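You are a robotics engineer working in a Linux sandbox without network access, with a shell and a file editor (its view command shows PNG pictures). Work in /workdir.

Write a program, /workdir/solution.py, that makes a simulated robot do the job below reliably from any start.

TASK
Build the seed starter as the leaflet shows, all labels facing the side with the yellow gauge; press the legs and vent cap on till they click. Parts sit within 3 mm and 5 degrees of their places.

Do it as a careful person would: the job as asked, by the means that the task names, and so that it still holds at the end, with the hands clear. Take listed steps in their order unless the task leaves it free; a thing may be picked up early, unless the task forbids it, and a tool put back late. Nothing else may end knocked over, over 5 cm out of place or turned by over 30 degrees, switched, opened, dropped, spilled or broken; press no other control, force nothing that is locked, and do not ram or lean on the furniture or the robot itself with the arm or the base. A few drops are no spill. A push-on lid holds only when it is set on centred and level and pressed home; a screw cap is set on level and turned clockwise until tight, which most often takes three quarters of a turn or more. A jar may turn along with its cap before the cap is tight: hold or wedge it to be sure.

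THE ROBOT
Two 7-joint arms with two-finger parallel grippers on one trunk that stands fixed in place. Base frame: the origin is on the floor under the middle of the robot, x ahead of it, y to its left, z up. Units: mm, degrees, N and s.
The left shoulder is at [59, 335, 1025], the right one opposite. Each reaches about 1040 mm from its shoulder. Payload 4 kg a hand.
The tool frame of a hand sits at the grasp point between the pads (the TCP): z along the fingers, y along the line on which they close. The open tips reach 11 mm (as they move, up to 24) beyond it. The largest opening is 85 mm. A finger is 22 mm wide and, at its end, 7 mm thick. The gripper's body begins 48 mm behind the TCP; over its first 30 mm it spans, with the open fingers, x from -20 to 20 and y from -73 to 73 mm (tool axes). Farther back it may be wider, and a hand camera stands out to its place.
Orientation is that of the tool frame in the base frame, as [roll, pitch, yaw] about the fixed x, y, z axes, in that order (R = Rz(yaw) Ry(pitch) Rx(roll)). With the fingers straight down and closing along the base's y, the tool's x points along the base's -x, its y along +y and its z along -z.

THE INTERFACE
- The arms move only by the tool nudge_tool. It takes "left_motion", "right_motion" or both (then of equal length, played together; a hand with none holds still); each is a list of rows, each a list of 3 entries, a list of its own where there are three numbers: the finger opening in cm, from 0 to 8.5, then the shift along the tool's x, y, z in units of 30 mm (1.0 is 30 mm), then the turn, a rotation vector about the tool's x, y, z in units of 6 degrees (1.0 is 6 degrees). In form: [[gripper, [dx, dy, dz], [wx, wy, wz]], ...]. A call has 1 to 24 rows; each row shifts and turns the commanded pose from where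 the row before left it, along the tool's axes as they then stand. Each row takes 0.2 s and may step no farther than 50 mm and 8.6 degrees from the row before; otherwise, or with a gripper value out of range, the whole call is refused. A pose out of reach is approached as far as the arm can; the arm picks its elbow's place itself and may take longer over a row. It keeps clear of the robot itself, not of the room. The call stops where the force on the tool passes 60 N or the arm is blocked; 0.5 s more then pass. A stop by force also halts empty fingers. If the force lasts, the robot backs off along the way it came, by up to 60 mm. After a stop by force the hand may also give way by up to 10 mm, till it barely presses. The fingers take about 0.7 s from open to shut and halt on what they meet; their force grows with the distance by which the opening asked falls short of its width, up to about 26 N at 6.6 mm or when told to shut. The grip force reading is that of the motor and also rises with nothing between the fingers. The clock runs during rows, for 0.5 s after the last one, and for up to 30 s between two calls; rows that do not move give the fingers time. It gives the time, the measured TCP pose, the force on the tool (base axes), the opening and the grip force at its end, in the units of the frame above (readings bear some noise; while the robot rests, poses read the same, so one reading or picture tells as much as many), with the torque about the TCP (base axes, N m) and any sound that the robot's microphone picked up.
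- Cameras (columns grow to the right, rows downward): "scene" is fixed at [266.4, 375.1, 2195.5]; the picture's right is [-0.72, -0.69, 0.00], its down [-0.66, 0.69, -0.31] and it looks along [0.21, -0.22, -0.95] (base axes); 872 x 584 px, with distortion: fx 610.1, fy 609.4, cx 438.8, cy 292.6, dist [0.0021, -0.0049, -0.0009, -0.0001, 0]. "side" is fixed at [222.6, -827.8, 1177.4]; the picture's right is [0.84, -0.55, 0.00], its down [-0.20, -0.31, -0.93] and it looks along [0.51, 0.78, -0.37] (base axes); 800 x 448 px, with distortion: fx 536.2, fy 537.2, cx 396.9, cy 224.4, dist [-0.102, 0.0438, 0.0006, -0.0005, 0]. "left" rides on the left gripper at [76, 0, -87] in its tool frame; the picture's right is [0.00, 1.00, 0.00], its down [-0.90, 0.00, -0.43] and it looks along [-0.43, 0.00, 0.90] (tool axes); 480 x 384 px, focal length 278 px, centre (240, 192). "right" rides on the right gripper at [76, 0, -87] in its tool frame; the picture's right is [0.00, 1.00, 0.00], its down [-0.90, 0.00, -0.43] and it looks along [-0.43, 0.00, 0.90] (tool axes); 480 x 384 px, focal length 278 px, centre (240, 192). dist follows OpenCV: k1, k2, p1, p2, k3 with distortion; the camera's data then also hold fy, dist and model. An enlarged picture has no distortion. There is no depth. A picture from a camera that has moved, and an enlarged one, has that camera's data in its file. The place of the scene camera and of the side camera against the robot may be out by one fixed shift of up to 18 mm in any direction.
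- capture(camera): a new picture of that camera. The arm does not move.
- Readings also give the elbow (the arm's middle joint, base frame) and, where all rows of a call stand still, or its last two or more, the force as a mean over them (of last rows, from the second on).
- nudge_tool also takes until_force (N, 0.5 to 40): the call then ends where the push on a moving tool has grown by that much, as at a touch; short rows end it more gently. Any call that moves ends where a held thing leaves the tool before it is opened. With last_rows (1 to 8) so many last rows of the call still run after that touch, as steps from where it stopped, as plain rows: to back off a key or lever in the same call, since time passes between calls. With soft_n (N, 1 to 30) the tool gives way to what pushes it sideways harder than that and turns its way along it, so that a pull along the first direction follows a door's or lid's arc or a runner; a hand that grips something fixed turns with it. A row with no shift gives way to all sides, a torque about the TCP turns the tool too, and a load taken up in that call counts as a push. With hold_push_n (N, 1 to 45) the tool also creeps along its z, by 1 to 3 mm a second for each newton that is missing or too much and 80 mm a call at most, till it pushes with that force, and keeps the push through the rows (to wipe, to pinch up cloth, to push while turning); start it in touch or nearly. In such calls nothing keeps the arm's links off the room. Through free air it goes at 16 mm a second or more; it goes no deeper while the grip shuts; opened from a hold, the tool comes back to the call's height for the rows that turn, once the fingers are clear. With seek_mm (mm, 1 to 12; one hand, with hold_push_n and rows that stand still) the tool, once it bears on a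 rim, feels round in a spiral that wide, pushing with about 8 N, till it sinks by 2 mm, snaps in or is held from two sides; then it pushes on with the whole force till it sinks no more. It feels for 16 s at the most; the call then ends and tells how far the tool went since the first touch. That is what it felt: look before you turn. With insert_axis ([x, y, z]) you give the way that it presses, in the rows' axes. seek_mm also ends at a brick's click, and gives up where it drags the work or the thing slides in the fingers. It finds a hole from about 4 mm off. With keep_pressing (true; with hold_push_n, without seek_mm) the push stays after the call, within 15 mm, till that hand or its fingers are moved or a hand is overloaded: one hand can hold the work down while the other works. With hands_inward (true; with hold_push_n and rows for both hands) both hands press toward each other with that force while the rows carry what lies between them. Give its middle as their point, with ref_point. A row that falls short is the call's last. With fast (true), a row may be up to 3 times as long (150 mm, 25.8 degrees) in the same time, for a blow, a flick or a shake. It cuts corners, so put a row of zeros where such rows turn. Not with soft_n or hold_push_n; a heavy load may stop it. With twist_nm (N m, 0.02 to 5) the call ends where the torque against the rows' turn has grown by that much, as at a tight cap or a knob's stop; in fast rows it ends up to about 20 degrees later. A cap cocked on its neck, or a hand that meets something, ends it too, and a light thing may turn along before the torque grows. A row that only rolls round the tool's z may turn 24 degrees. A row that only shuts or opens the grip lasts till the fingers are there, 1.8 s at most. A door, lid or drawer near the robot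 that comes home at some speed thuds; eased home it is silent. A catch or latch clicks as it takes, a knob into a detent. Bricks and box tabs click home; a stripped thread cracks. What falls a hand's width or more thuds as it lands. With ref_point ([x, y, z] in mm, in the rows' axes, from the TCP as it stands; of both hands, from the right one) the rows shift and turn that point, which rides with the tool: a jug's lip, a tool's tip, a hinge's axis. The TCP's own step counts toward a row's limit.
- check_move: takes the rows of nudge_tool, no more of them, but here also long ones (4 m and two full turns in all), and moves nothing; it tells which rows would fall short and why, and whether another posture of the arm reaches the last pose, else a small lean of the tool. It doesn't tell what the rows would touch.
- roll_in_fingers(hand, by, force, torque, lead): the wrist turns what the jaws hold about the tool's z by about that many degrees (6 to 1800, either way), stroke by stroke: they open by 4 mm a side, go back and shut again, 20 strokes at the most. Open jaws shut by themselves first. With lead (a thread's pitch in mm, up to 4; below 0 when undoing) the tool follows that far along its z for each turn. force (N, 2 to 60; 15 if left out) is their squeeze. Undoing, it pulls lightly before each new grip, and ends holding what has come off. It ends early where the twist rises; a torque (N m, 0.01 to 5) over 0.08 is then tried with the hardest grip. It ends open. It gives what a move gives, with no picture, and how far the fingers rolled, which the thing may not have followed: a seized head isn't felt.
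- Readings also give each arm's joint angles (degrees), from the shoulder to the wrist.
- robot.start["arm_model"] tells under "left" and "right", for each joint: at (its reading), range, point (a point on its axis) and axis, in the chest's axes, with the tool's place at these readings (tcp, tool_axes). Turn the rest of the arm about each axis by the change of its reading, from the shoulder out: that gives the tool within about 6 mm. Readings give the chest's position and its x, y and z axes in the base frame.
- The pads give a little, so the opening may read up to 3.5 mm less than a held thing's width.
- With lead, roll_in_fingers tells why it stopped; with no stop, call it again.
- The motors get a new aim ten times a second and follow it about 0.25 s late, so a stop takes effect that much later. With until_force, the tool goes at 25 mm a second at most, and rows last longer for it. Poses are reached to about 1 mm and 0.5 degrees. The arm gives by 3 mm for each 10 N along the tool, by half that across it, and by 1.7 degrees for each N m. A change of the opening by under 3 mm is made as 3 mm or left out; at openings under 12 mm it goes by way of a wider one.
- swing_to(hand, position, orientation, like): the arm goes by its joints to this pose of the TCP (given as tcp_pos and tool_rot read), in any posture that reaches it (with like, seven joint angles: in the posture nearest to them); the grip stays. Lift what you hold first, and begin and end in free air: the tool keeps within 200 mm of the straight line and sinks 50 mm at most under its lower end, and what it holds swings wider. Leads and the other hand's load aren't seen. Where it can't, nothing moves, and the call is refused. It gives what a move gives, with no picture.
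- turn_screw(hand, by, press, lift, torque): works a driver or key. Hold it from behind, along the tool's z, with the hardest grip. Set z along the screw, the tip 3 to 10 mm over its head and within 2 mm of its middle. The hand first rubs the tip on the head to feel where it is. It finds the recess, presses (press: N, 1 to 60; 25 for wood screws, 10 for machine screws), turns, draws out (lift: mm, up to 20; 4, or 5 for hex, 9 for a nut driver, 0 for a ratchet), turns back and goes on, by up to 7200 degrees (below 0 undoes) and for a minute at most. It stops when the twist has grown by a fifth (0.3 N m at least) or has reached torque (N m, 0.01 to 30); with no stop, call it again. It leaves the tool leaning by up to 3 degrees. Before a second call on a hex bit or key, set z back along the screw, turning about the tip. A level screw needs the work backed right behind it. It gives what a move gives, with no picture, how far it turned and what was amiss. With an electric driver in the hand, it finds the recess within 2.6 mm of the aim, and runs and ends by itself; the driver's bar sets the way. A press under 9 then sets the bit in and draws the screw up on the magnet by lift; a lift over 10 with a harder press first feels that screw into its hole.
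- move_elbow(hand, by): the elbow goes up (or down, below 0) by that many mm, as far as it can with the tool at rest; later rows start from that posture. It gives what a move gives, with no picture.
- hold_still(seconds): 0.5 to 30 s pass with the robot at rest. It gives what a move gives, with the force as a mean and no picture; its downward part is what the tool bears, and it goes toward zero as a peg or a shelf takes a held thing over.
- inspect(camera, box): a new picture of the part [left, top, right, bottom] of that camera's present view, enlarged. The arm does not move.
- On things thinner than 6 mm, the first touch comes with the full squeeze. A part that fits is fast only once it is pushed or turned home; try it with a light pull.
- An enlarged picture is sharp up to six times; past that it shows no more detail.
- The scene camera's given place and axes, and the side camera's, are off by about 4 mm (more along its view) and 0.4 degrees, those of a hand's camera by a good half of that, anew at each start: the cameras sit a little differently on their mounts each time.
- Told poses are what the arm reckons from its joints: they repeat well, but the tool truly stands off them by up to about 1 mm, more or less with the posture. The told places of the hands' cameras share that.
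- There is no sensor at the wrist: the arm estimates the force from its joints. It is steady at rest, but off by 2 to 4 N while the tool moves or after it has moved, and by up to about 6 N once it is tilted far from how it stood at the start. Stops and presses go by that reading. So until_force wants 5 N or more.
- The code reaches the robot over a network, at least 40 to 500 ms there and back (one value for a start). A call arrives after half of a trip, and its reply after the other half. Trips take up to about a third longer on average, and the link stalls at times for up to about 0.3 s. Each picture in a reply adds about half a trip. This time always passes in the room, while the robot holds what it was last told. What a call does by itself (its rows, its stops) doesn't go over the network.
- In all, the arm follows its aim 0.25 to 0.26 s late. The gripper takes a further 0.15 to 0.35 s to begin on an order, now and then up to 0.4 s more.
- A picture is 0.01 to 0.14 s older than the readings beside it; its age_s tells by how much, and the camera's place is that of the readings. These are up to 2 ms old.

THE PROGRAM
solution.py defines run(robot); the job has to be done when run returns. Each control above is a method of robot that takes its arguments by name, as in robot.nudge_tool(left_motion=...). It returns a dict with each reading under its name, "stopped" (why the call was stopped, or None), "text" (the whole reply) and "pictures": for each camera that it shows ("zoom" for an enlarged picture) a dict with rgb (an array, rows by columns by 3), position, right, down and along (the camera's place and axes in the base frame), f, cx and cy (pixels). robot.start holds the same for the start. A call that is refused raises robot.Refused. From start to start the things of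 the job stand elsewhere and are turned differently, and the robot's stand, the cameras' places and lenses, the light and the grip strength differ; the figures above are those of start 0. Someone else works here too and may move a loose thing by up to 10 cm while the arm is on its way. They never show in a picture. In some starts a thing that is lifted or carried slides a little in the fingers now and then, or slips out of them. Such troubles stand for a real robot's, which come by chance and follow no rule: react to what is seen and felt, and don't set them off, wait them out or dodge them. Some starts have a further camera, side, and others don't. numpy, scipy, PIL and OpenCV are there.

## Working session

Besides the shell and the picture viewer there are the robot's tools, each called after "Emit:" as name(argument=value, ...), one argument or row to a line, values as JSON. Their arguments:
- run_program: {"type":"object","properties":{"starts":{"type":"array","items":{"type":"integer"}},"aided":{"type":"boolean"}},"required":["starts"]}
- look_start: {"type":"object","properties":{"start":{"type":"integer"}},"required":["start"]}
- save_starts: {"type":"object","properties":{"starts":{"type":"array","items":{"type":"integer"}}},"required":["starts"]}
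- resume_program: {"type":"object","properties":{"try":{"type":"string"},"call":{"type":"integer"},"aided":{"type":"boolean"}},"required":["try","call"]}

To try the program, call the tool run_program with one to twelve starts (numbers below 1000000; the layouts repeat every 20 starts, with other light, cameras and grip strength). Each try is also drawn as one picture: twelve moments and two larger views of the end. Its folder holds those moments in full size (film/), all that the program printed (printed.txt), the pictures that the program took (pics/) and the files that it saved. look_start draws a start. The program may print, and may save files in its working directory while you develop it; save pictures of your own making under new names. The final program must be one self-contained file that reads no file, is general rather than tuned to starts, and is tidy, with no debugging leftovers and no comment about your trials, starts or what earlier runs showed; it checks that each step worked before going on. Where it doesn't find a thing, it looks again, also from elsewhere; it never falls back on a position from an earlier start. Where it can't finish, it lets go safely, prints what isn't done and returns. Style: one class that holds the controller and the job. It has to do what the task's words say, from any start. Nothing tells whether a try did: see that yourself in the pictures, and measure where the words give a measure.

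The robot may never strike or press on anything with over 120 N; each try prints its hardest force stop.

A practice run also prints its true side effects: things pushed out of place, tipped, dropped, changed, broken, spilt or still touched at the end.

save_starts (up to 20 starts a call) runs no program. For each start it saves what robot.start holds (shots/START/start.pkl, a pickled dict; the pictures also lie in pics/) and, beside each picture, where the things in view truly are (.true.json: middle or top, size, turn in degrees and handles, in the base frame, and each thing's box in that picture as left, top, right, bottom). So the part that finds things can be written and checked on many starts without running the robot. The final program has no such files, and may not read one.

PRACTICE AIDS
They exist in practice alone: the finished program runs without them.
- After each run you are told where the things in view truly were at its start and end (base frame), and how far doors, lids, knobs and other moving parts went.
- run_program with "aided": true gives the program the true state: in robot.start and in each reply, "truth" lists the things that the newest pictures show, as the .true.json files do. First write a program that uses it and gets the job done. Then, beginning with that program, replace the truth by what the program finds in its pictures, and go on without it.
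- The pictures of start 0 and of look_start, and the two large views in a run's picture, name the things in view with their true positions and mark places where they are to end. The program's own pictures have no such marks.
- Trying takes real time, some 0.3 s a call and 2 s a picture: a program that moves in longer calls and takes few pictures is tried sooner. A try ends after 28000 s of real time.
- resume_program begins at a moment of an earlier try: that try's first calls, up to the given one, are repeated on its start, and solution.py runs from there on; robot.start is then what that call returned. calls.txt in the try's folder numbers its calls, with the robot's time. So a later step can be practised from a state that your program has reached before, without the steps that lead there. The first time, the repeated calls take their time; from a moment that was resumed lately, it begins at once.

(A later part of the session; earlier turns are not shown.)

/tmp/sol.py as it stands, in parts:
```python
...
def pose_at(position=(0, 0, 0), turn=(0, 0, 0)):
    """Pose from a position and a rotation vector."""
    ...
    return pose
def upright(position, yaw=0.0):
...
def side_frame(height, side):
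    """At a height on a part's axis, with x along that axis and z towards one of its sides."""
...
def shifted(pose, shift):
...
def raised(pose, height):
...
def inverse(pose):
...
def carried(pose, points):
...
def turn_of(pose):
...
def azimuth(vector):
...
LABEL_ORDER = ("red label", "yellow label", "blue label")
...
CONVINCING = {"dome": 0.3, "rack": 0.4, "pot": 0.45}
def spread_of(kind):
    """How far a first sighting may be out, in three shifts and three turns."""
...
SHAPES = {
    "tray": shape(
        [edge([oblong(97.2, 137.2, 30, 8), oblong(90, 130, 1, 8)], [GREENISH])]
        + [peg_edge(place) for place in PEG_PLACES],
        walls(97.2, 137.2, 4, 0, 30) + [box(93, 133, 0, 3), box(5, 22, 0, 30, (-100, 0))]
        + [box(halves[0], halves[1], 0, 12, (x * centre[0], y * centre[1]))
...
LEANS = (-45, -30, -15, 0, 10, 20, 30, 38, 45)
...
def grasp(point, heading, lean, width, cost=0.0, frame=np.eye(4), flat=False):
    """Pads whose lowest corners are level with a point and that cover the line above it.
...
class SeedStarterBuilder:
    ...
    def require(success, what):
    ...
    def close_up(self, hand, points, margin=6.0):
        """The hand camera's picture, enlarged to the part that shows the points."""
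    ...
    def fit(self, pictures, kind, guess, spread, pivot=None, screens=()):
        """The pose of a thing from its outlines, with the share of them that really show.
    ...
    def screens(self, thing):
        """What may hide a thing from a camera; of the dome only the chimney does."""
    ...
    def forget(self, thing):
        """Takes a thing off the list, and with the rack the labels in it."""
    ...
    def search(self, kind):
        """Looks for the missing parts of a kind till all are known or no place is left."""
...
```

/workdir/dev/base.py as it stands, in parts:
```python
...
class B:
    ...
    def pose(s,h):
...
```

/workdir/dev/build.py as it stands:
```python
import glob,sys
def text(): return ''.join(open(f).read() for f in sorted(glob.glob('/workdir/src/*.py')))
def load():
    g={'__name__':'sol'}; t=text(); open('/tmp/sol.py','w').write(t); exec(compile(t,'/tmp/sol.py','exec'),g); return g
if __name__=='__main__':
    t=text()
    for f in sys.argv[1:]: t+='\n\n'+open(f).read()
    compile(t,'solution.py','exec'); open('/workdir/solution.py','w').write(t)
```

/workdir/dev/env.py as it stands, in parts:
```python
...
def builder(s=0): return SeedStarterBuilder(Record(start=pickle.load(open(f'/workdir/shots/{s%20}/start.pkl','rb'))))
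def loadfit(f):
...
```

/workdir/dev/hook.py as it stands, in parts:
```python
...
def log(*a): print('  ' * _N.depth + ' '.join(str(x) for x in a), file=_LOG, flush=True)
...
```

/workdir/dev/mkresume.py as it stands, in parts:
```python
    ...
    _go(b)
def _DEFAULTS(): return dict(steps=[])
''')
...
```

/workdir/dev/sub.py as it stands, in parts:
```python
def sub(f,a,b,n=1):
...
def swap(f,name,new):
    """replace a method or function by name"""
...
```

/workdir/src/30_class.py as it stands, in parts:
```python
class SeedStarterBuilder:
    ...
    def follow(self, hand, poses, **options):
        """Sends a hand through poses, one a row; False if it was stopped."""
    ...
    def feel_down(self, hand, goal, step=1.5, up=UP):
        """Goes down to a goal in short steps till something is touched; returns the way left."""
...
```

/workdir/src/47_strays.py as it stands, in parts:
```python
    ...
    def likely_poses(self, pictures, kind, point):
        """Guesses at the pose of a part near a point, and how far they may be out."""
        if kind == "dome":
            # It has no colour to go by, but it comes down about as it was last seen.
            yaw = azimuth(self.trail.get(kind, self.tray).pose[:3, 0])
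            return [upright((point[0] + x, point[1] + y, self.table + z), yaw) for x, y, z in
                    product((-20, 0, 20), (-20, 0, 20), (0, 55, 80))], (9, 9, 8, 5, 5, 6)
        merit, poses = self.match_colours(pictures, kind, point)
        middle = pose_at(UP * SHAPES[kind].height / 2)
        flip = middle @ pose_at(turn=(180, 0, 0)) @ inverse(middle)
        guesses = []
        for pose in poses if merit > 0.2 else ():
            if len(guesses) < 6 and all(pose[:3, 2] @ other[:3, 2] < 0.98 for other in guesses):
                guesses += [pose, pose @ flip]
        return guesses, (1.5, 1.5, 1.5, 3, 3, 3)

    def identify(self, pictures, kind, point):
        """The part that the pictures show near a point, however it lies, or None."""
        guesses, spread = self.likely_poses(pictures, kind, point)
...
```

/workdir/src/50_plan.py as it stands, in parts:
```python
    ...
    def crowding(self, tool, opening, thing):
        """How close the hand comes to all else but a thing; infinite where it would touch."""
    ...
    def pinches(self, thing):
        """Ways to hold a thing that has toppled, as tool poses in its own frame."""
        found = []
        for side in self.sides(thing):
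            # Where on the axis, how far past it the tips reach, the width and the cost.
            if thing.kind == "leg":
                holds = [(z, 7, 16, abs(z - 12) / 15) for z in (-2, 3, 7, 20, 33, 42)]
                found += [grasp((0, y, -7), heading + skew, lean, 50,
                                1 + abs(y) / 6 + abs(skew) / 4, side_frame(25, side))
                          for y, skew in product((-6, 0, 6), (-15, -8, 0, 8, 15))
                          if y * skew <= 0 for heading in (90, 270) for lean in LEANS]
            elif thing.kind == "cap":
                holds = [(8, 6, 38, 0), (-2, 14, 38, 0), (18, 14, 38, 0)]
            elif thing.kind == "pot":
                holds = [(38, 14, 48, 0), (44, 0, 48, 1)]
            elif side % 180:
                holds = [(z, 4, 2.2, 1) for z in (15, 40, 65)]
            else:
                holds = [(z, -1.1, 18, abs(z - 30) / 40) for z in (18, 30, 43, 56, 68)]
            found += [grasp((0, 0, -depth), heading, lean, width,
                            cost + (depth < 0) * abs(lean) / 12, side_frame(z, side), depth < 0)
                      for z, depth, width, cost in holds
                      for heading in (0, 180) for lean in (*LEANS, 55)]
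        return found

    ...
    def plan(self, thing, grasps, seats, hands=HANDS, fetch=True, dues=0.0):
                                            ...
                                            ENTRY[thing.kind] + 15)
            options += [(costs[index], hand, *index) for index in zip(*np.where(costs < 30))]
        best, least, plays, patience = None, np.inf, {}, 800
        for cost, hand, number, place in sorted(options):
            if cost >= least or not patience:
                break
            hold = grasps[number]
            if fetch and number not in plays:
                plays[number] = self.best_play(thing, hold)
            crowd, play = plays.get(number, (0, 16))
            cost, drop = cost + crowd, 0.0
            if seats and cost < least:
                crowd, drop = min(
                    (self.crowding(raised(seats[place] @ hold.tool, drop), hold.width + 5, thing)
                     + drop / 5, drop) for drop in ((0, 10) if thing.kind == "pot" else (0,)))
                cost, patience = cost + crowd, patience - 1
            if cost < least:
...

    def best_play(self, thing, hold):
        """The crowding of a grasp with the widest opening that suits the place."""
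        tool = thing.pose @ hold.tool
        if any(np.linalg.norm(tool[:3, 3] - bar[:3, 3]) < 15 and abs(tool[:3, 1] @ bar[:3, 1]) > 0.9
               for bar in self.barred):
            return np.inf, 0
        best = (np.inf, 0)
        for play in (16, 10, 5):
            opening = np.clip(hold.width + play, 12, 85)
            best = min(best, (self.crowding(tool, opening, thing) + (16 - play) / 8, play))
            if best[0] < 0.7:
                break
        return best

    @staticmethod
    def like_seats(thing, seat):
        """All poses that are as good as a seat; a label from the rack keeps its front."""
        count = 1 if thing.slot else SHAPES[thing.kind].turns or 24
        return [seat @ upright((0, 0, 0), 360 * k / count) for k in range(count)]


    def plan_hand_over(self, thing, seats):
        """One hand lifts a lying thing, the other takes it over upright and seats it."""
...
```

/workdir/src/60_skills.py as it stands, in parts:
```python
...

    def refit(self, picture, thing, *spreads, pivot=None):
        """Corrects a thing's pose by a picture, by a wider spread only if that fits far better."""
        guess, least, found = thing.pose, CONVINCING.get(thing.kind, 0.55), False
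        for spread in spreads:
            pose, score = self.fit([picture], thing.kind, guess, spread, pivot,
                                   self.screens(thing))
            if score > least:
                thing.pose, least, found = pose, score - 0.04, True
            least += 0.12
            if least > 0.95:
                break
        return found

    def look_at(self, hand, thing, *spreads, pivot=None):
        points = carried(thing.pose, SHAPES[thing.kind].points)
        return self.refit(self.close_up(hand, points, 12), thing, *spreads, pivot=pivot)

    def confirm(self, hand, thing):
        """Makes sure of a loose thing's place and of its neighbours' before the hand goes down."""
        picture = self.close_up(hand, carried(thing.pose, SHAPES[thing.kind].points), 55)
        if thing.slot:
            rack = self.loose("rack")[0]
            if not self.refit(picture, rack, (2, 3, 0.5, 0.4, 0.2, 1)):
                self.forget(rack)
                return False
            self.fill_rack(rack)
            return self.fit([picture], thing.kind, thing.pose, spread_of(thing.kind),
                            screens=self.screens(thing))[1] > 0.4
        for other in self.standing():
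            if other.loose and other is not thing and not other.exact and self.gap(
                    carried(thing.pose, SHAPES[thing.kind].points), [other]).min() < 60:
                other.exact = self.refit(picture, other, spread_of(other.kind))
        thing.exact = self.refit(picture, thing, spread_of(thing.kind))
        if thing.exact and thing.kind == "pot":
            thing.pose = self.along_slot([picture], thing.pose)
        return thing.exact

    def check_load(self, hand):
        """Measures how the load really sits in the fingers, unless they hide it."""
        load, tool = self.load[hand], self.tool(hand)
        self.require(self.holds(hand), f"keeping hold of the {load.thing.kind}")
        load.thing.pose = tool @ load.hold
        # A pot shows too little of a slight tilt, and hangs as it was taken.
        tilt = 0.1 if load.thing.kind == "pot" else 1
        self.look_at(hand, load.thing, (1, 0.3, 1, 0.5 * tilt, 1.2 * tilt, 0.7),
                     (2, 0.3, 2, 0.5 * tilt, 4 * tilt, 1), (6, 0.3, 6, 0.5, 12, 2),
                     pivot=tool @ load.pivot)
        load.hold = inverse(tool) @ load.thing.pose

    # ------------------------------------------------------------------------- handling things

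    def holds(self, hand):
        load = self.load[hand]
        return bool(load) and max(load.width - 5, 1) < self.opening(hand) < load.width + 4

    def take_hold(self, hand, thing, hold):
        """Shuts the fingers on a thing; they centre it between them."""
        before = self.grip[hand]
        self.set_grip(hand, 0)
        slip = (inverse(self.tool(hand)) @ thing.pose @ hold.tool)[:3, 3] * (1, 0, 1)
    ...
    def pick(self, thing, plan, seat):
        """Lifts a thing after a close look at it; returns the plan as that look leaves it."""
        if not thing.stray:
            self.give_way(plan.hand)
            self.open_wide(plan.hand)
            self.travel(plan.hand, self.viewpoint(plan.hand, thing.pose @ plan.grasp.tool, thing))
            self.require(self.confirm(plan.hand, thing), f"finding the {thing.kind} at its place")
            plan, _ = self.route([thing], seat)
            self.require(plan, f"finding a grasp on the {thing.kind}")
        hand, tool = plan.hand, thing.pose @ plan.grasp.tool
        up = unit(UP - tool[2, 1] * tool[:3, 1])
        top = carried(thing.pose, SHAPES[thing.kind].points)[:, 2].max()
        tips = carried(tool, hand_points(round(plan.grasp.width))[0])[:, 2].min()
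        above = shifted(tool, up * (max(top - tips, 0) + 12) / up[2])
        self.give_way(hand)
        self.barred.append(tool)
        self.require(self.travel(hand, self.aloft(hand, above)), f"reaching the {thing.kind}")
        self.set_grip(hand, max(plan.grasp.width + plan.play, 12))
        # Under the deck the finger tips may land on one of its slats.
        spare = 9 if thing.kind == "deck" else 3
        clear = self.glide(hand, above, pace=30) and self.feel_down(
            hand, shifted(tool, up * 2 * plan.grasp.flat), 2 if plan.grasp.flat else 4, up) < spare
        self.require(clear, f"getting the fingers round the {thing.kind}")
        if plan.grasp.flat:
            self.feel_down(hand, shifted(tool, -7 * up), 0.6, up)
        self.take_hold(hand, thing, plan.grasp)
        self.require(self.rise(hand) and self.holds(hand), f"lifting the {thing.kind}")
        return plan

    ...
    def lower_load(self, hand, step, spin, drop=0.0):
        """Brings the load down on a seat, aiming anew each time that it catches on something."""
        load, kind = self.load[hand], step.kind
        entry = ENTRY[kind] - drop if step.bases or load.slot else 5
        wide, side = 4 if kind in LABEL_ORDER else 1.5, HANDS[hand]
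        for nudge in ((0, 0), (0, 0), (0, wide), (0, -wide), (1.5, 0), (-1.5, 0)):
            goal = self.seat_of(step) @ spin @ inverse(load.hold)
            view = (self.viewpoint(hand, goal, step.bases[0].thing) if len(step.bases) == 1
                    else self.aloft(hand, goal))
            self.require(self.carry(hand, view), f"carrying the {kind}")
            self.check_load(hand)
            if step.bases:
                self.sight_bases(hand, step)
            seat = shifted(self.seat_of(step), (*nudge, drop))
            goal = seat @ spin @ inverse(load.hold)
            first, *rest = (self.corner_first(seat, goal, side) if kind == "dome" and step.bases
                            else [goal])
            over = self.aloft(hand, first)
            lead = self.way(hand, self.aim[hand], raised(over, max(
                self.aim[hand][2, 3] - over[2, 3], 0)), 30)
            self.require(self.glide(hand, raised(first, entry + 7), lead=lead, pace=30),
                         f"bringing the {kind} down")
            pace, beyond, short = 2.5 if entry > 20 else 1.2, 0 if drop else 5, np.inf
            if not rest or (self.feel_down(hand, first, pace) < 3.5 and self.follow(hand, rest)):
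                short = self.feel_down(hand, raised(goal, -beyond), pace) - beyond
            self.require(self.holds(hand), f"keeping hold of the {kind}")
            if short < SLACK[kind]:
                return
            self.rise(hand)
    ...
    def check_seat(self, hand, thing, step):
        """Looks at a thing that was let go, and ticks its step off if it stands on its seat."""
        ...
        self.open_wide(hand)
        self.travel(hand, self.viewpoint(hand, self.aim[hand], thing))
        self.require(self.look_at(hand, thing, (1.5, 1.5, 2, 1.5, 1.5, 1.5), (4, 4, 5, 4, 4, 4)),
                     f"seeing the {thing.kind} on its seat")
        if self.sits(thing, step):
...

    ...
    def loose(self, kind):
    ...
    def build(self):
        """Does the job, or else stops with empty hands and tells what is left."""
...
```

```bash
cd /workdir && cat dev/sub.py dev/t_id.py dev/t_inhand.py && python - <<'E'
import sys; sys.path.insert(0,'dev')
from sub import *
sub('src/50_plan.py','''            found += [grasp((0, 0, -depth), heading, lean, width,
                            cost + (depth < 0) * abs(lean) / 12, side_frame(z, side), depth < 0)
                      for z, depth, width, cost in holds
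                      for heading in (0, 180) for lean in (*LEANS, 55)]
''','''            # Upright fingers ride over the edges of a flat thing, leaning ones catch them.
            found += [grasp((0, 0, -depth), heading, lean, width, cost, side_frame(z, side),
                            depth < 0) for z, depth, width, cost in holds
                      for heading in (0, 180) for lean in (*LEANS, 55) if lean or depth >= 0]
''')
swap('src/50_plan.py','best_play','''    def best_play(self, thing, hold):
        """The crowding of a grasp with the widest opening that suits the place.

        Grasps like those that have just failed count as more crowded.
        """
        tool = thing.pose @ hold.tool
        failures = sum(np.linalg.norm((tool - tried)[:3, 3]) < 15
                       and abs(tool[:3, 1] @ tried[:3, 1]) > 0.9 for tried in self.tried)
        best = (np.inf, 0)
        for play in (16, 10, 5):
            opening = np.clip(hold.width + play, 12, 85)
            best = min(best, (self.crowding(tool, opening, thing) + (16 - play) / 8, play))
            if best[0] < 0.7:
                break
        return best[0] + 8 * failures, best[1]
''')
for f in ('src/30_class.py','src/60_skills.py'):
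    s=open(f).read().replace('self.barred','self.tried'); open(f,'w').write(s)
sub('src/50_plan.py','''for k in range(count)]


    def plan_hand_over''','''for k in range(count)]

    def plan_hand_over''')
sub('src/60_skills.py','''            self.feel_down(hand, shifted(tool, -7 * up), 0.6, up)
''','''            self.feel_down(hand, shifted(tool, -7 * up), 0.6, up)
            self.follow(hand, [shifted(self.tool(hand), -3 * up)])
''')
sub('src/47_strays.py','''                guesses += [pose, pose @ flip]
        return''','''                guesses += [pose, pose @ flip]
        if kind in LABEL_ORDER:
            # Colours hardly tell how a label is rolled; most often it lies on a face.
            guesses += [pose @ upright((0, 0, 0), azimuth(pose[2, :3])) for pose in guesses]
        return''')
E
python dev/build.py dev/hook.py; python dev/t_id.py runs/020_start19/id*.pkl
```

```text
def sub(f,a,b,n=1):
    f='/workdir/'+f; t=open(f).read(); assert t.count(a)>=1,(f,a); open(f,'w').write(t.replace(a,b) if n==0 else t.replace(a,b,n))
def swap(f,name,new):
    """replace a method or function by name"""
    import re
    f='/workdir/'+f; t=open(f).read()
    m=re.search(r'^( *)(@staticmethod\n *)?def %s\(.*?(?=^\1(def |@|# ---)|^(?=\S)(?<=\n\n)|\Z)'%name,t,re.S|re.M); assert m,name
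    tail=re.search(r'\n*\Z',m.group(0)).group(0)
    open(f,'w').write(t[:m.start()]+(new.strip('\n')+tail if new.strip() else '')+t[m.end():])
import sys; sys.path.insert(0,'dev')
from env import *
ims=[]
for f in sys.argv[1:]:
    d=pickle.load(open(f,'rb')); b=builder(0); vars(b).update(d['state']); pics=[]
    for p in d['pics']: p=Record(**p); p.rgb=p.rgb.astype(np.float32); pics.append(p)
    t0=time.time(); cl=b.clues(pics[:1],d['kind']); pt=d['point']
    if d['kind']=='dome': b.trail['dome'].pose=b.trail['dome'].pose@upright((18,-25,0),9); pt=b.clues([],'dome')[0]
    r=b.identify(pics,d['kind'],pt); print(f,d['kind'],d['point'].round(),[c.round() for c in cl[:3]],r and (P(r.pose),round(r.score,2)),'%.0fs'%(time.time()-t0))
    ims.append(np.hstack([overlay(b,p,d['kind'],[r.pose] if r else []) for p in pics]))
cv2.imwrite('/tmp/m.png',cv2.resize(np.vstack(ims),None,fx=.7,fy=.7))
import sys,re; sys.path.insert(0,'dev')
from env import *
b=builder(0); kind=sys.argv[1]; spreads=eval(sys.argv[3])
for d in sorted(glob.glob('runs/%s_*'%sys.argv[2])):
    L=open(d+'/log.txt').read().split('\n')
    for i,l in enumerate(L):
        m=re.match(r' *(f\d+) %s '%kind,l)
        if m and 'check_load' in L[i-1] and 'lower_load' in L[i-2]:
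            f=loadfit(f'{d}/{m[1]}.pkl'); o=[]
            for sp in spreads:
                p,s=b.fit([f.pic],kind,f.guess,sp,f.pivot,f.screens); dd=inverse(f.pivot)@p@inverse(f.guess)@f.pivot
                o.append('%.2f x%.1f z%.1f p%.1f y%.1f'%(s,dd[0,3],dd[2,3],turn_of(dd)[1],turn_of(dd)[2]))
            print(d[-2:],m[1],' | '.join(o))
runs/020_start19/id393.pkl red label [ 704. -165.  740.] [array([ 701., -165.,  740.]), array([ 743., -166.,  740.])] ('[762.0 -166.7 739.9 | yaw 175.9 tilt 70.0]', 0.86) 2s
runs/020_start19/id434.pkl red label [590. 488. 740.] [array([590., 489., 740.]), array([589., 443., 740.])] ('[591.4 508.8 739.9 | yaw -91.6 tilt 89.4]', 0.99) 1s
runs/020_start19/id515.pkl red label [591. 486. 740.] [array([591., 489., 740.]), array([590., 443., 740.])] ('[591.4 508.9 739.8 | yaw -91.4 tilt 89.3]', 1.0) 1s
runs/020_start19/id543.pkl red label [600. 487. 740.] [array([599., 490., 740.]), array([597., 444., 740.])] ('[599.6 510.1 741.5 | yaw -92.0 tilt 89.9]', 1.0) 1s
runs/020_start19/id571.pkl red label [600. 488. 740.] [array([599., 490., 740.]), array([596., 444., 740.])] ('[600.9 510.2 741.5 | yaw -93.6 tilt 89.9]', 1.0) 1s
runs/020_start19/id599.pkl red label [600. 488. 740.] [array([599., 490., 740.]), array([596., 445., 740.])] ('[600.8 510.2 741.1 | yaw -93.7 tilt 89.9]', 1.0) 1s
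runs/020_start19/id628.pkl red label [601. 487. 740.] [array([600., 490., 740.]), array([598., 444., 740.])] ('[601.0 510.2 741.9 | yaw -92.2 tilt 90.2]', 1.0) 1s
runs/020_start19/id649.pkl red label [601. 487. 740.] [array([600., 491., 740.]), array([598., 445., 740.])] ('[600.8 510.1 740.4 | yaw -92.3 tilt 89.6]', 1.0) 1s
runs/020_start19/id677.pkl red label [589. 487. 740.] [array([588., 491., 740.]), array([588., 445., 740.])] ('[588.6 510.7 741.5 | yaw -90.3 tilt 90.0]', 1.0) 1s
runs/020_start19/id698.pkl red label [589. 487. 740.] [array([588., 491., 740.]), array([588., 445., 740.])] ('[588.6 510.3 739.1 | yaw -90.5 tilt 89.1]', np.float64(0.97)) 1s
runs/020_start19/id719.pkl red label [589. 487. 740.] [array([588., 491., 740.]), array([588., 445., 740.])] ('[588.5 510.5 740.5 | yaw -90.4 tilt 89.7]', 1.0) 1s
runs/020_start19/id738.pkl red label [589. 488. 740.] [array([588., 490., 740.]), array([588., 445., 740.])] ('[588.6 510.3 740.1 | yaw -90.3 tilt 89.7]', 1.0) 1s
runs/020_start19/id758.pkl red label [589. 490. 740.] [array([588., 491., 740.]), array([588., 445., 740.])] ('[588.4 510.5 740.8 | yaw -90.3 tilt 90.0]', 1.0) 1s
```

```bash
cd /workdir && nproc && cat > dev/t_slide.py <<'E'
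import sys,re; sys.path.insert(0,'dev')
from env import *
from multiprocessing import Pool
b=builder(0)
def job(a):
    d,name,w=a; f=loadfit(f'{d}/{name}.pkl'); kind=f.kind
    def D(p): dd=inverse(f.pivot)@p@inverse(f.guess)@f.pivot; return 'x%.1f z%.1f p%.1f'%(dd[0,3],dd[2,3],turn_of(dd)[1])
    tilt=.1 if kind=='pot' else 1
    r=[b.fit([f.pic],kind,f.guess,sp,f.pivot,f.screens) for sp in ((1,.3,1,.5*tilt,1.2*tilt,.7),(2,.3,2,.5*tilt,4*tilt,1),(6,.3,6,.5,12,2))]
    if r[0][1]>.87: return kind,r[0][1],None
    sl=[f.pivot@pose_at((0,0,-sink),(0,sw,0)) for sink in (0,10) for sw in range(-24,25,8)]
    m=max((b.fit([f.pic],kind,e@inverse(f.pivot)@f.guess,(3,.3,4,.5,4,1),e,f.screens) for e in sl),key=lambda x:x[1])
    return kind,r[0][1],(m[1]-max(x[1] for x in r[:2]), m[1], '%s %s %s w%s | '%(d[5:],name,kind,w)+' | '.join('%.2f %s'%(s,D(p)) for p,s in r+[m]))
jobs=[]
for d in sorted(glob.glob('runs/016_*')+glob.glob('runs/020_*')):
    L=open(d+'/log.txt').read().split('\n'); w=None
    for i,l in enumerate(L):
        m=re.search(r'held w ([\d.]+)',l)
        if m: w=m[1]
        m=re.match(r' *(f\d+) ',l)
        if m and 'check_load' in L[i-1]: jobs.append((d,m[1],w))
with Pool(4) as p: R=p.map(job,jobs)
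import collections
S=collections.defaultdict(list)
for k,s,_ in R: S[k.split()[-1]].append(s)
for k,v in S.items(): print(k,len(v),np.percentile(v,[5,25,50,75]).round(2))
for k,s,t in sorted([r for r in R if r[2] and r[2][0]>.1],key=lambda r:r[0]): print(t[2])
E
timeout 550 python dev/t_slide.py
```

```text
2
leg 189 [0.25 0.79 0.93 0.97]
deck 23 [0.74 0.8  0.89 0.92]
pot 129 [0.65 0.76 0.81 0.85]
label 108 [0.   0.36 1.   1.  ]
dome 57 [0.63 0.77 0.8  0.84]
cap 37 [0.17 0.88 0.92 0.95]
016_start31 f138 blue label w2.0 | 0.28 x-0.9 z0.1 p1.2 | 0.28 x-0.4 z0.0 p1.6 | 0.00 x0.0 z0.0 p0.0 | 0.56 x4.5 z-3.4 p18.2
020_start13 f147 blue label w2.0 | 0.56 x-0.1 z0.0 p0.2 | 0.56 x-0.0 z0.0 p0.2 | 0.56 x-0.0 z-0.0 p0.3 | 0.72 x4.8 z-7.9 p19.0
020_start16 f140 blue label w2.0 | 0.60 x0.1 z-0.0 p-0.1 | 0.60 x0.0 z-0.0 p-0.2 | 0.53 x-1.4 z-1.6 p-5.9 | 0.83 x3.8 z-3.7 p25.9
016_start20 f189 cap w37.6 | 0.86 x0.6 z0.6 p0.3 | 0.85 x0.6 z0.6 p0.7 | 0.86 x0.6 z0.6 p0.9 | 0.96 x0.1 z-1.3 p2.2
016_start34 f332 cap w37.6 | 0.15 x-1.0 z-0.0 p0.1 | 0.21 x1.9 z-1.5 p1.3 | 0.40 x0.3 z0.0 p-43.4 | 0.95 x-0.9 z0.4 p-43.0
016_start34 f336 cap w37.6 | 0.16 x-1.2 z0.1 p0.1 | 0.27 x-1.1 z-1.2 p2.3 | 0.53 x-1.0 z-8.5 p-49.1 | 1.00 x-0.9 z-0.2 p-43.0
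016_start34 f339 cap w37.6 | 0.22 x-0.8 z0.2 p0.1 | 0.22 x1.0 z1.6 p-1.1 | 0.15 x2.6 z-3.7 p-7.9 | 1.00 x-0.6 z-0.3 p-43.0
016_start34 f342 cap w37.6 | 0.24 x-0.9 z-0.1 p0.1 | 0.25 x-1.1 z-0.6 p-0.3 | 0.24 x3.7 z-4.8 p0.4 | 1.00 x-0.7 z-0.2 p-43.0
016_start34 f345 cap w37.6 | 0.24 x-0.9 z-0.1 p0.2 | 0.26 x-1.0 z-0.8 p0.8 | 0.13 x7.4 z3.3 p-15.3 | 1.00 x-0.7 z-0.0 p-42.9
016_start34 f348 cap w37.6 | 0.18 x-0.8 z-0.1 p0.1 | 0.20 x1.3 z1.9 p4.4 | 0.43 x-1.1 z-2.2 p-45.0 | 1.00 x-0.6 z0.1 p-42.9
016_start34 f351 cap w37.6 | 0.18 x-0.7 z-0.0 p0.2 | 0.21 x1.2 z2.1 p4.0 | 0.98 x1.9 z-1.4 p-43.1 | 1.00 x-0.5 z-0.1 p-42.9
020_start10 f066 deck w23.1 | 0.79 x0.5 z0.7 p0.0 | 0.79 x0.5 z0.8 p0.0 | 0.87 x0.4 z0.5 p0.1 | 0.91 x0.4 z0.6 p0.2
016_start23 f180 dome w29.1 | 0.73 x0.5 z-0.5 p0.0 | 0.73 x0.5 z-0.6 p0.0 | 0.73 x0.5 z-0.6 p0.0 | 0.88 x0.3 z-2.8 p-0.4
016_start34 f219 dome w28.8 | 0.76 x-0.3 z-1.7 p-0.5 | 0.77 x-0.4 z-2.2 p-0.9 | 0.80 x-0.5 z-2.5 p-0.9 | 0.89 x-0.8 z-2.8 p-1.2
016_start20 f032 leg w16.0 | 0.24 x1.4 z0.2 p0.6 | 0.21 x1.5 z6.1 p12.8 | 0.30 x-4.3 z1.1 p8.6 | 0.48 x-3.5 z4.0 p26.4
016_start23 f031 leg w16.1 | 0.26 x-0.2 z0.1 p-0.0 | 0.28 x-0.1 z0.1 p-0.7 | 0.21 x2.6 z0.5 p11.3 | 0.39 x-4.1 z9.3 p-18.0
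016_start34 f033 leg w15.6 | 0.45 x-0.2 z0.1 p0.2 | 0.46 x-2.4 z0.4 p1.0 | 0.38 x-3.0 z10.7 p-0.3 | 0.65 x-5.7 z7.3 p-17.9
016_start35 f032 leg w15.9 | 0.22 x0.1 z0.6 p0.5 | 0.17 x0.7 z5.3 p10.6 | 0.54 x-5.4 z2.0 p24.7 | 0.40 x-4.3 z6.2 p9.9
016_start35 f037 leg w15.9 | 0.24 x-0.0 z0.6 p0.4 | 0.30 x2.2 z3.2 p9.9 | 0.59 x-4.9 z2.9 p16.8 | 0.49 x-4.2 z5.6 p28.1
016_start35 f042 leg w15.9 | 0.15 x0.9 z0.1 p0.3 | 0.20 x3.6 z3.5 p10.7 | 0.29 x0.2 z4.4 p9.8 | 0.51 x-4.7 z5.2 p26.7
016_start35 f065 leg w15.9 | 0.23 x-0.1 z0.5 p0.3 | 0.22 x0.7 z6.6 p13.7 | 0.55 x-4.8 z3.6 p6.7 | 0.50 x-4.3 z5.7 p27.6
016_start35 f068 leg w15.7 | 0.45 x0.1 z-0.1 p0.5 | 0.46 x0.2 z-0.4 p0.7 | 0.96 x-8.2 z-4.2 p-14.7 | 0.96 x-8.1 z-3.9 p-14.6
020_start10 f033 leg w15.9 | 0.67 x-1.5 z0.1 p-2.3 | 0.64 x-1.0 z1.1 p-3.2 | 0.58 x-0.3 z2.7 p-4.2 | 0.77 x-2.3 z-1.1 p-1.7
020_start12 f032 leg w16.1 | 0.28 x1.0 z0.5 p0.6 | 0.33 x4.7 z4.7 p14.0 | 0.20 x-0.7 z6.2 p6.0 | 0.54 x-3.0 z4.9 p26.3
020_start13 f033 leg w16.0 | 0.27 x-1.9 z1.9 p0.6 | 0.15 x0.6 z4.4 p8.0 | 0.55 x-0.7 z12.0 p30.2 | 0.54 x-3.7 z5.0 p28.3
020_start13 f059 leg w16.0 | 0.24 x0.3 z0.4 p0.5 | 0.24 x3.0 z4.2 p11.1 | 0.10 x6.3 z0.4 p11.7 | 0.44 x-3.5 z1.8 p9.4
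020_start16 f033 leg w16.0 | 0.24 x0.4 z0.6 p0.5 | 0.29 x4.8 z5.8 p15.6 | 0.32 x-1.3 z2.4 p5.8 | 0.57 x-4.2 z5.3 p27.4
020_start35 f032 leg w15.9 | 0.16 x0.4 z0.4 p0.4 | 0.24 x1.9 z6.1 p15.7 | 0.20 x-1.7 z0.3 p5.2 | 0.67 x-4.3 z4.9 p27.0
020_start7 f039 leg w16.0 | 0.20 x1.4 z0.3 p0.8 | 0.26 x5.7 z5.2 p12.8 | 0.44 x-3.4 z6.1 p11.9 | 0.51 x-3.8 z5.7 p27.7
016_start20 f080 pot w49.6 | 0.56 x0.3 z0.5 p-0.0 | 0.58 x0.3 z0.7 p-0.1 | 0.73 x0.5 z-0.5 p-6.8 | 0.81 x0.0 z-3.0 p-0.2
016_start20 f084 pot w49.6 | 0.64 x0.3 z-0.0 p0.0 | 0.63 x0.2 z0.0 p0.1 | 0.66 x0.2 z0.2 p1.1 | 0.87 x-0.3 z-2.2 p6.3
016_start20 f088 pot w49.6 | 0.66 x-0.0 z-0.0 p0.0 | 0.66 x-0.0 z-0.0 p0.0 | 0.68 x-0.0 z0.0 p0.4 | 0.89 x-0.5 z-2.2 p6.3
016_start20 f092 pot w49.6 | 0.65 x-0.4 z0.3 p0.0 | 0.65 x-0.4 z0.3 p0.0 | 0.66 x-0.4 z0.5 p1.2 | 0.87 x-0.8 z-2.0 p6.2
016_start20 f096 pot w49.6 | 0.73 x0.0 z-0.0 p0.0 | 0.73 x0.0 z0.0 p0.0 | 0.74 x0.0 z-0.0 p-0.3 | 0.84 x-0.4 z-2.6 p5.7
020_start16 f084 pot w49.6 | 0.72 x0.5 z2.0 p-0.0 | 0.72 x0.5 z2.0 p-0.2 | 0.84 x0.7 z0.6 p-7.1 | 0.86 x0.7 z0.4 p-7.4
020_start19 f077 pot w49.6 | 0.74 x0.1 z1.9 p-0.0 | 0.74 x0.1 z2.0 p-0.1 | 0.86 x-0.4 z5.3 p-4.0 | 0.86 x-0.4 z5.3 p-4.2
020_start19 f095 pot w49.6 | 0.56 x-1.8 z0.9 p-0.2 | 0.69 x-0.4 z5.1 p-0.9 | 0.79 x-0.4 z5.4 p-1.0 | 0.79 x-0.4 z5.4 p-1.0
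020_start28 f104 pot w49.6 | 0.59 x-0.1 z5.1 p0.1 | 0.64 x-0.3 z5.0 p0.4 | 0.82 x0.5 z6.0 p-0.1 | 0.82 x0.5 z6.0 p-0.2
016_start23 f143 red label w2.1 | 0.28 x-0.5 z0.0 p0.7 | 0.24 x-0.3 z-0.0 p1.0 | 0.24 x-0.3 z-0.5 p1.0 | 0.68 x2.7 z-4.2 p25.7
020_start12 f102 red label w2.0 | 0.40 x-0.5 z0.1 p0.6 | 0.44 x-0.2 z-0.0 p0.9 | 0.40 x-0.4 z-0.4 p0.8 | 0.72 x3.1 z-3.2 p5.0
020_start19 f103 red label w18.0 | 0.57 x1.3 z-0.1 p2.9 | 0.69 x-5.4 z0.4 p4.6 | 0.69 x-5.3 z0.9 p4.6 | 1.00 x-3.3 z-13.5 p-12.2
020_start19 f107 red label w18.0 | 0.69 x-0.2 z0.1 p-0.8 | 0.67 x-0.2 z0.0 p-0.8 | 0.69 x-0.2 z0.4 p-0.8 | 1.00 x3.0 z-6.6 p-19.2
020_start6 f119 red label w2.0 | 0.00 x-0.0 z0.0 p0.0 | 0.00 x-0.0 z0.0 p0.0 | 0.00 x-0.0 z0.0 p0.0 | 0.57 x3.0 z-0.8 p27.3
016_start23 f150 yellow label w2.1 | 0.36 x-0.0 z0.0 p0.1 | 0.36 x-0.0 z0.0 p0.1 | 0.36 x-0.1 z-0.0 p0.0 | 0.90 x4.0 z-1.2 p25.5
016_start34 f153 yellow label w1.9 | 0.00 x-0.0 z0.0 p-0.0 | 0.00 x-0.0 z0.0 p-0.0 | 0.00 x-0.0 z0.0 p-0.0 | 0.56 x3.5 z-3.0 p17.8
020_start13 f140 yellow label w2.0 | 0.48 x-0.4 z0.0 p0.4 | 0.48 x-0.3 z-0.1 p0.6 | 0.44 x-0.6 z-0.8 p0.3 | 0.74 x4.7 z-6.8 p18.8
020_start16 f133 yellow label w2.0 | 0.40 x-0.1 z0.0 p0.1 | 0.40 x-0.0 z-0.0 p0.1 | 0.40 x-0.0 z0.0 p0.1 | 0.61 x4.9 z-4.7 p18.5
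020_start35 f142 yellow label w2.0 | 0.36 x-0.5 z0.1 p0.6 | 0.36 x-0.2 z0.0 p0.9 | 0.36 x-0.2 z-0.1 p0.9 | 0.57 x3.4 z-2.8 p25.6
```

```bash
cd /workdir && python - <<'E'
import sys; sys.path.insert(0,'dev')
from sub import *
swap('src/60_skills.py','refit','''    def refit(self, picture, thing, *spreads, pivot=None):
        """Corrects a thing's pose by a picture, by a wider spread only if that fits far better.

        Returns the score of the fit, or 0 if none convinces.
        """
        guess, least, best = thing.pose, CONVINCING.get(thing.kind, 0.55), 0
        for spread in spreads:
            pose, score = self.fit([picture], thing.kind, guess, spread, pivot,
                                   self.screens(thing))
            if score > least:
                thing.pose, least, best = pose, score - 0.04, score
            least += 0.12
            if least > 0.95:
                break
        return best
''')
swap('src/60_skills.py','look_at','''    def picture_of(self, hand, thing, margin=12):
        return self.close_up(hand, carried(thing.pose, SHAPES[thing.kind].points), margin)
''')
sub('src/60_skills.py','picture = self.close_up(hand, carried(thing.pose, SHAPES[thing.kind].points), 55)','picture = self.picture_of(hand, thing, 55)')
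sub('src/60_skills.py','other.exact = self.refit(picture, other, spread_of(other.kind))','other.exact = self.refit(picture, other, spread_of(other.kind)) > 0')
sub('src/60_skills.py','thing.exact = self.refit(picture, thing, spread_of(thing.kind))','thing.exact = self.refit(picture, thing, spread_of(thing.kind)) > 0')
swap('src/60_skills.py','check_load','''    def check_load(self, hand):
        """Measures how the load really sits in the fingers, unless they hide it."""
        load, tool = self.load[hand], self.tool(hand)
        thing, pivot = load.thing, tool @ load.pivot
        self.require(self.holds(hand), f"keeping hold of the {thing.kind}")
        thing.pose = guess = tool @ load.hold
        picture = self.picture_of(hand, thing)
        # A pot shows too little of a slight tilt, and hangs as it was taken.
        tilt = 0.1 if thing.kind == "pot" else 1
        best = self.refit(picture, thing, (1, 0.3, 1, 0.5 * tilt, 1.2 * tilt, 0.7),
                          (2, 0.3, 2, 0.5 * tilt, 4 * tilt, 1), (6, 0.3, 6, 0.5, 12, 2),
                          pivot=pivot)
        # After a poor fit it may have slid and swung far; a label seen edge-on would not tell.
        if best < 0.8 and load.width > 5:
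            for sink, swing in product((0, 10), range(-24, 25, 8)):
                slid = pivot @ pose_at((0, 0, -sink), (0, swing, 0))
                pose, score = self.fit([picture], thing.kind, slid @ inverse(pivot) @ guess,
                                       (3, 0.3, 4, 0.5, 4, 1), slid, self.screens(thing))
                if score > max(best, 0.93):
                    thing.pose, best = pose, score
        load.hold = inverse(tool) @ thing.pose
''')
sub('src/60_skills.py','''        self.require(self.look_at(hand, thing, (1.5, 1.5, 2, 1.5, 1.5, 1.5), (4, 4, 5, 4, 4, 4)),
                     f"seeing the {thing.kind} on its seat")''','''        self.require(self.refit(self.picture_of(hand, thing), thing, (1.5, 1.5, 2, 1.5, 1.5, 1.5),
                                (4, 4, 5, 4, 4, 4)), f"seeing the {thing.kind} on its seat")''')
sub('src/60_skills.py','raised(first, entry + 7)','raised(first, entry + 15)')
sub('src/60_skills.py','wide, side = 4 if','wide, side = 7 if')
E
grep -n "look_at" src/*.py; cat > dev/x_lab.py <<'E'
def _go(b):
    b.tried = []
    for t in b.loose('red label'):
        if not t.slot: b.forget(t)
    b.prepare = lambda: None; b.build()
E
python dev/mkresume.py 020_start19 495 dev/x_lab.py
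```

```text
(no output)
```

Emit:
resume_program(
  try="020_start19",
  call=495,
)

```text
start 19: the program ran to its end; ended at 1083 s after 3 calls; force stops 0; side effects: none; picture: runs/026_start19/film.png
truly, at the start (base frame, mm): pot deck middle [816.0, -246.0, 760.0], turned -97.0 degrees; sown pot middle [624.0, 444.0, 770.0], turned -126.0 degrees; sown pot middle [544.0, 569.0, 770.0], turned -120.0 degrees; sown pot middle [557.0, -25.0, 770.0], turned -157.0 degrees; sown pot middle [669.0, 321.0, 770.0], turned -53.0 degrees; sown pot middle [550.0, 254.0, 770.0], turned 77.0 degrees; sown pot middle [717.0, 587.0, 770.0], turned 13.0 degrees; red pot label middle [672.0, -239.0, 786.0], turned -93.0 degrees; yellow pot label middle [677.0, -125.0, 786.0], turned -93.0 degrees; blue pot label middle [674.0, -201.0, 786.0], turned -93.0 degrees; red pot label middle [676.0, -163.0, 786.0], turned -93.0 degrees; yellow pot label middle [671.0, -277.0, 786.0], turned -93.0 degrees; blue pot label middle [669.0, -315.0, 786.0], turned -93.0 degrees; humidity dome middle [812.0, 371.0, 794.0], turned 88.0 degrees; deck leg middle [742.0, -447.0, 748.0], turned 169.0 degrees; deck leg middle [554.0, -97.0, 748.0], turned -139.0 degrees
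truly, at the end (base frame, mm): pot deck middle [716.0, 68.0, 791.0], turned -90.0 degrees; sown pot middle [681.0, 128.0, 774.0], turned 90.0 degrees; sown pot middle [681.0, 69.0, 774.0], turned 90.0 degrees; sown pot middle [753.0, 68.0, 774.0], turned 90.0 degrees; sown pot middle [752.0, 127.0, 774.0], turned -90.0 degrees; sown pot middle [751.0, 7.0, 774.0], turned 90.0 degrees; sown pot middle [681.0, 8.0, 774.0], turned -90.0 degrees; red pot label middle [752.0, 126.0, 812.0], turned -90.0 degrees; yellow pot label middle [753.0, 67.0, 812.0], turned -90.0 degrees; blue pot label middle [751.0, 6.0, 812.0], turned -90.0 degrees; red pot label middle [590.0, 469.0, 741.0], turned -1.0 degrees; yellow pot label middle [669.0, -277.0, 786.0], turned -91.0 degrees; blue pot label middle [668.0, -315.0, 786.0], turned -91.0 degrees; humidity dome middle [812.0, 371.0, 794.0], turned 88.0 degrees; deck leg middle [766.0, -33.0, 769.0], turned -29.0 degrees; deck leg middle [667.0, 171.0, 769.0], turned -178.0 degrees
 vars(self).items() if k not in ('robot', 'readings', 'lens')}, open('state%d.pkl' % _N.calls, 'wb'))
    ~~~~~~~~~~~^^^^^^^^^^^^^^^^^^^^^^^^^^^^^^^^^^^^^^^^^^^^^^^^^^^^^^^^^^^^^^^^^^^^^^^^^^^^^^^^^^^^^^^^^^^^^^^^^^^^^^^^^^^^^^^^^^^^^^^
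AttributeError: Can't get local object '_go.<locals>.<lambda>'
```

```bash
cd /workdir && d=$(ls -d runs/* | tail -1); echo $d; grep -vE "^ {6,}[a-z ]+ \[.*(fixed|loose)" $d/log.txt | awk '/install yellow/{exit} {print}' | head -120 | cut -c1-210
```

```text
runs/026_start19
Traceback (most recent call last):
  File "solution.py", line 2220, in run
    try: _run(robot)
         ~~~~^^^^^^^
  File "solution.py", line 2258, in _run
    _go(b)
    ~~~^^^
  File "solution.py", line 2250, in _go
    b.prepare = lambda: None; b.build()
                              ~~~~~~~^^
  File "solution.py", line 2093, in build
    self.install(step)
    ~~~~~~~~~~~~^^^^^^
  File "solution.py", line 2174, in _inst2
    pickle.dump({k: v for k, v in vars(self).items() if k not in ('robot', 'readings', 'lens')}, open('state%d.pkl' % _N.calls, 'wb'))
    ~~~~~~~~~~~^^^^^^^^^^^^^^^^^^^^^^^^^^^^^^^^^^^^^^^^^^^^^^^^^^^^^^^^^^^^^^^^^^^^^^^^^^^^^^^^^^^^^^^^^^^^^^^^^^^^^^^^^^^^^^^^^^^^^^^
AttributeError: Can't get local object '_go.<locals>.<lambda>'

calls 498
```

```bash
cd /workdir && sed -i 's/b.prepare = lambda: None/_B.prepare = lambda s: None/' dev/x_lab.py dev/mkresume.py && sed -i 's/return dict(steps=\[\])/return dict(steps=[], tried=[])/' dev/mkresume.py && python dev/mkresume.py 020_start19 495 dev/x_lab.py
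```

```text
(no output)
```

Emit:
resume_program(
  try="020_start19",
  call=495,
)

```text
start 19: the program ran to its end; ended at 1837 s after 324 calls; force stops 0; side effects: none; picture: runs/027_start19/film.png
truly, at the start (base frame, mm): pot deck middle [816.0, -246.0, 760.0], turned -97.0 degrees; sown pot middle [624.0, 444.0, 770.0], turned -126.0 degrees; sown pot middle [544.0, 569.0, 770.0], turned -120.0 degrees; sown pot middle [557.0, -25.0, 770.0], turned -157.0 degrees; sown pot middle [669.0, 321.0, 770.0], turned -53.0 degrees; sown pot middle [550.0, 254.0, 770.0], turned 77.0 degrees; sown pot middle [717.0, 587.0, 770.0], turned 13.0 degrees; red pot label middle [672.0, -239.0, 786.0], turned -93.0 degrees; yellow pot label middle [677.0, -125.0, 786.0], turned -93.0 degrees; blue pot label middle [674.0, -201.0, 786.0], turned -93.0 degrees; red pot label middle [676.0, -163.0, 786.0], turned -93.0 degrees; yellow pot label middle [671.0, -277.0, 786.0], turned -93.0 degrees; blue pot label middle [669.0, -315.0, 786.0], turned -93.0 degrees; humidity dome middle [812.0, 371.0, 794.0], turned 88.0 degrees; deck leg middle [742.0, -447.0, 748.0], turned 169.0 degrees; deck leg middle [554.0, -97.0, 748.0], turned -139.0 degrees
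truly, at the end (base frame, mm): pot deck middle [716.0, 68.0, 791.0], turned -90.0 degrees; sown pot middle [681.0, 128.0, 774.0], turned 90.0 degrees; sown pot middle [681.0, 69.0, 774.0], turned 90.0 degrees; sown pot middle [753.0, 68.0, 774.0], turned 90.0 degrees; sown pot middle [752.0, 127.0, 774.0], turned -90.0 degrees; sown pot middle [751.0, 7.0, 774.0], turned 90.0 degrees; sown pot middle [681.0, 8.0, 774.0], turned -90.0 degrees; red pot label middle [752.0, 126.0, 812.0], turned -90.0 degrees; yellow pot label middle [753.0, 67.0, 812.0], turned -90.0 degrees; blue pot label middle [751.0, 6.0, 812.0], turned -90.0 degrees; red pot label middle [727.0, 372.0, 741.0], turned 176.0 degrees; yellow pot label middle [669.0, -277.0, 786.0], turned -91.0 degrees; blue pot label middle [668.0, -315.0, 786.0], turned -91.0 degrees; humidity dome middle [812.0, 371.0, 794.0], turned 88.0 degrees; deck leg middle [766.0, -33.0, 769.0], turned -29.0 degrees; deck leg middle [667.0, 171.0, 769.0], turned -178.0 degrees
Failed in finding a red label that can be taken. Not in place: red label, yellow label, blue label, dome, cap.
```

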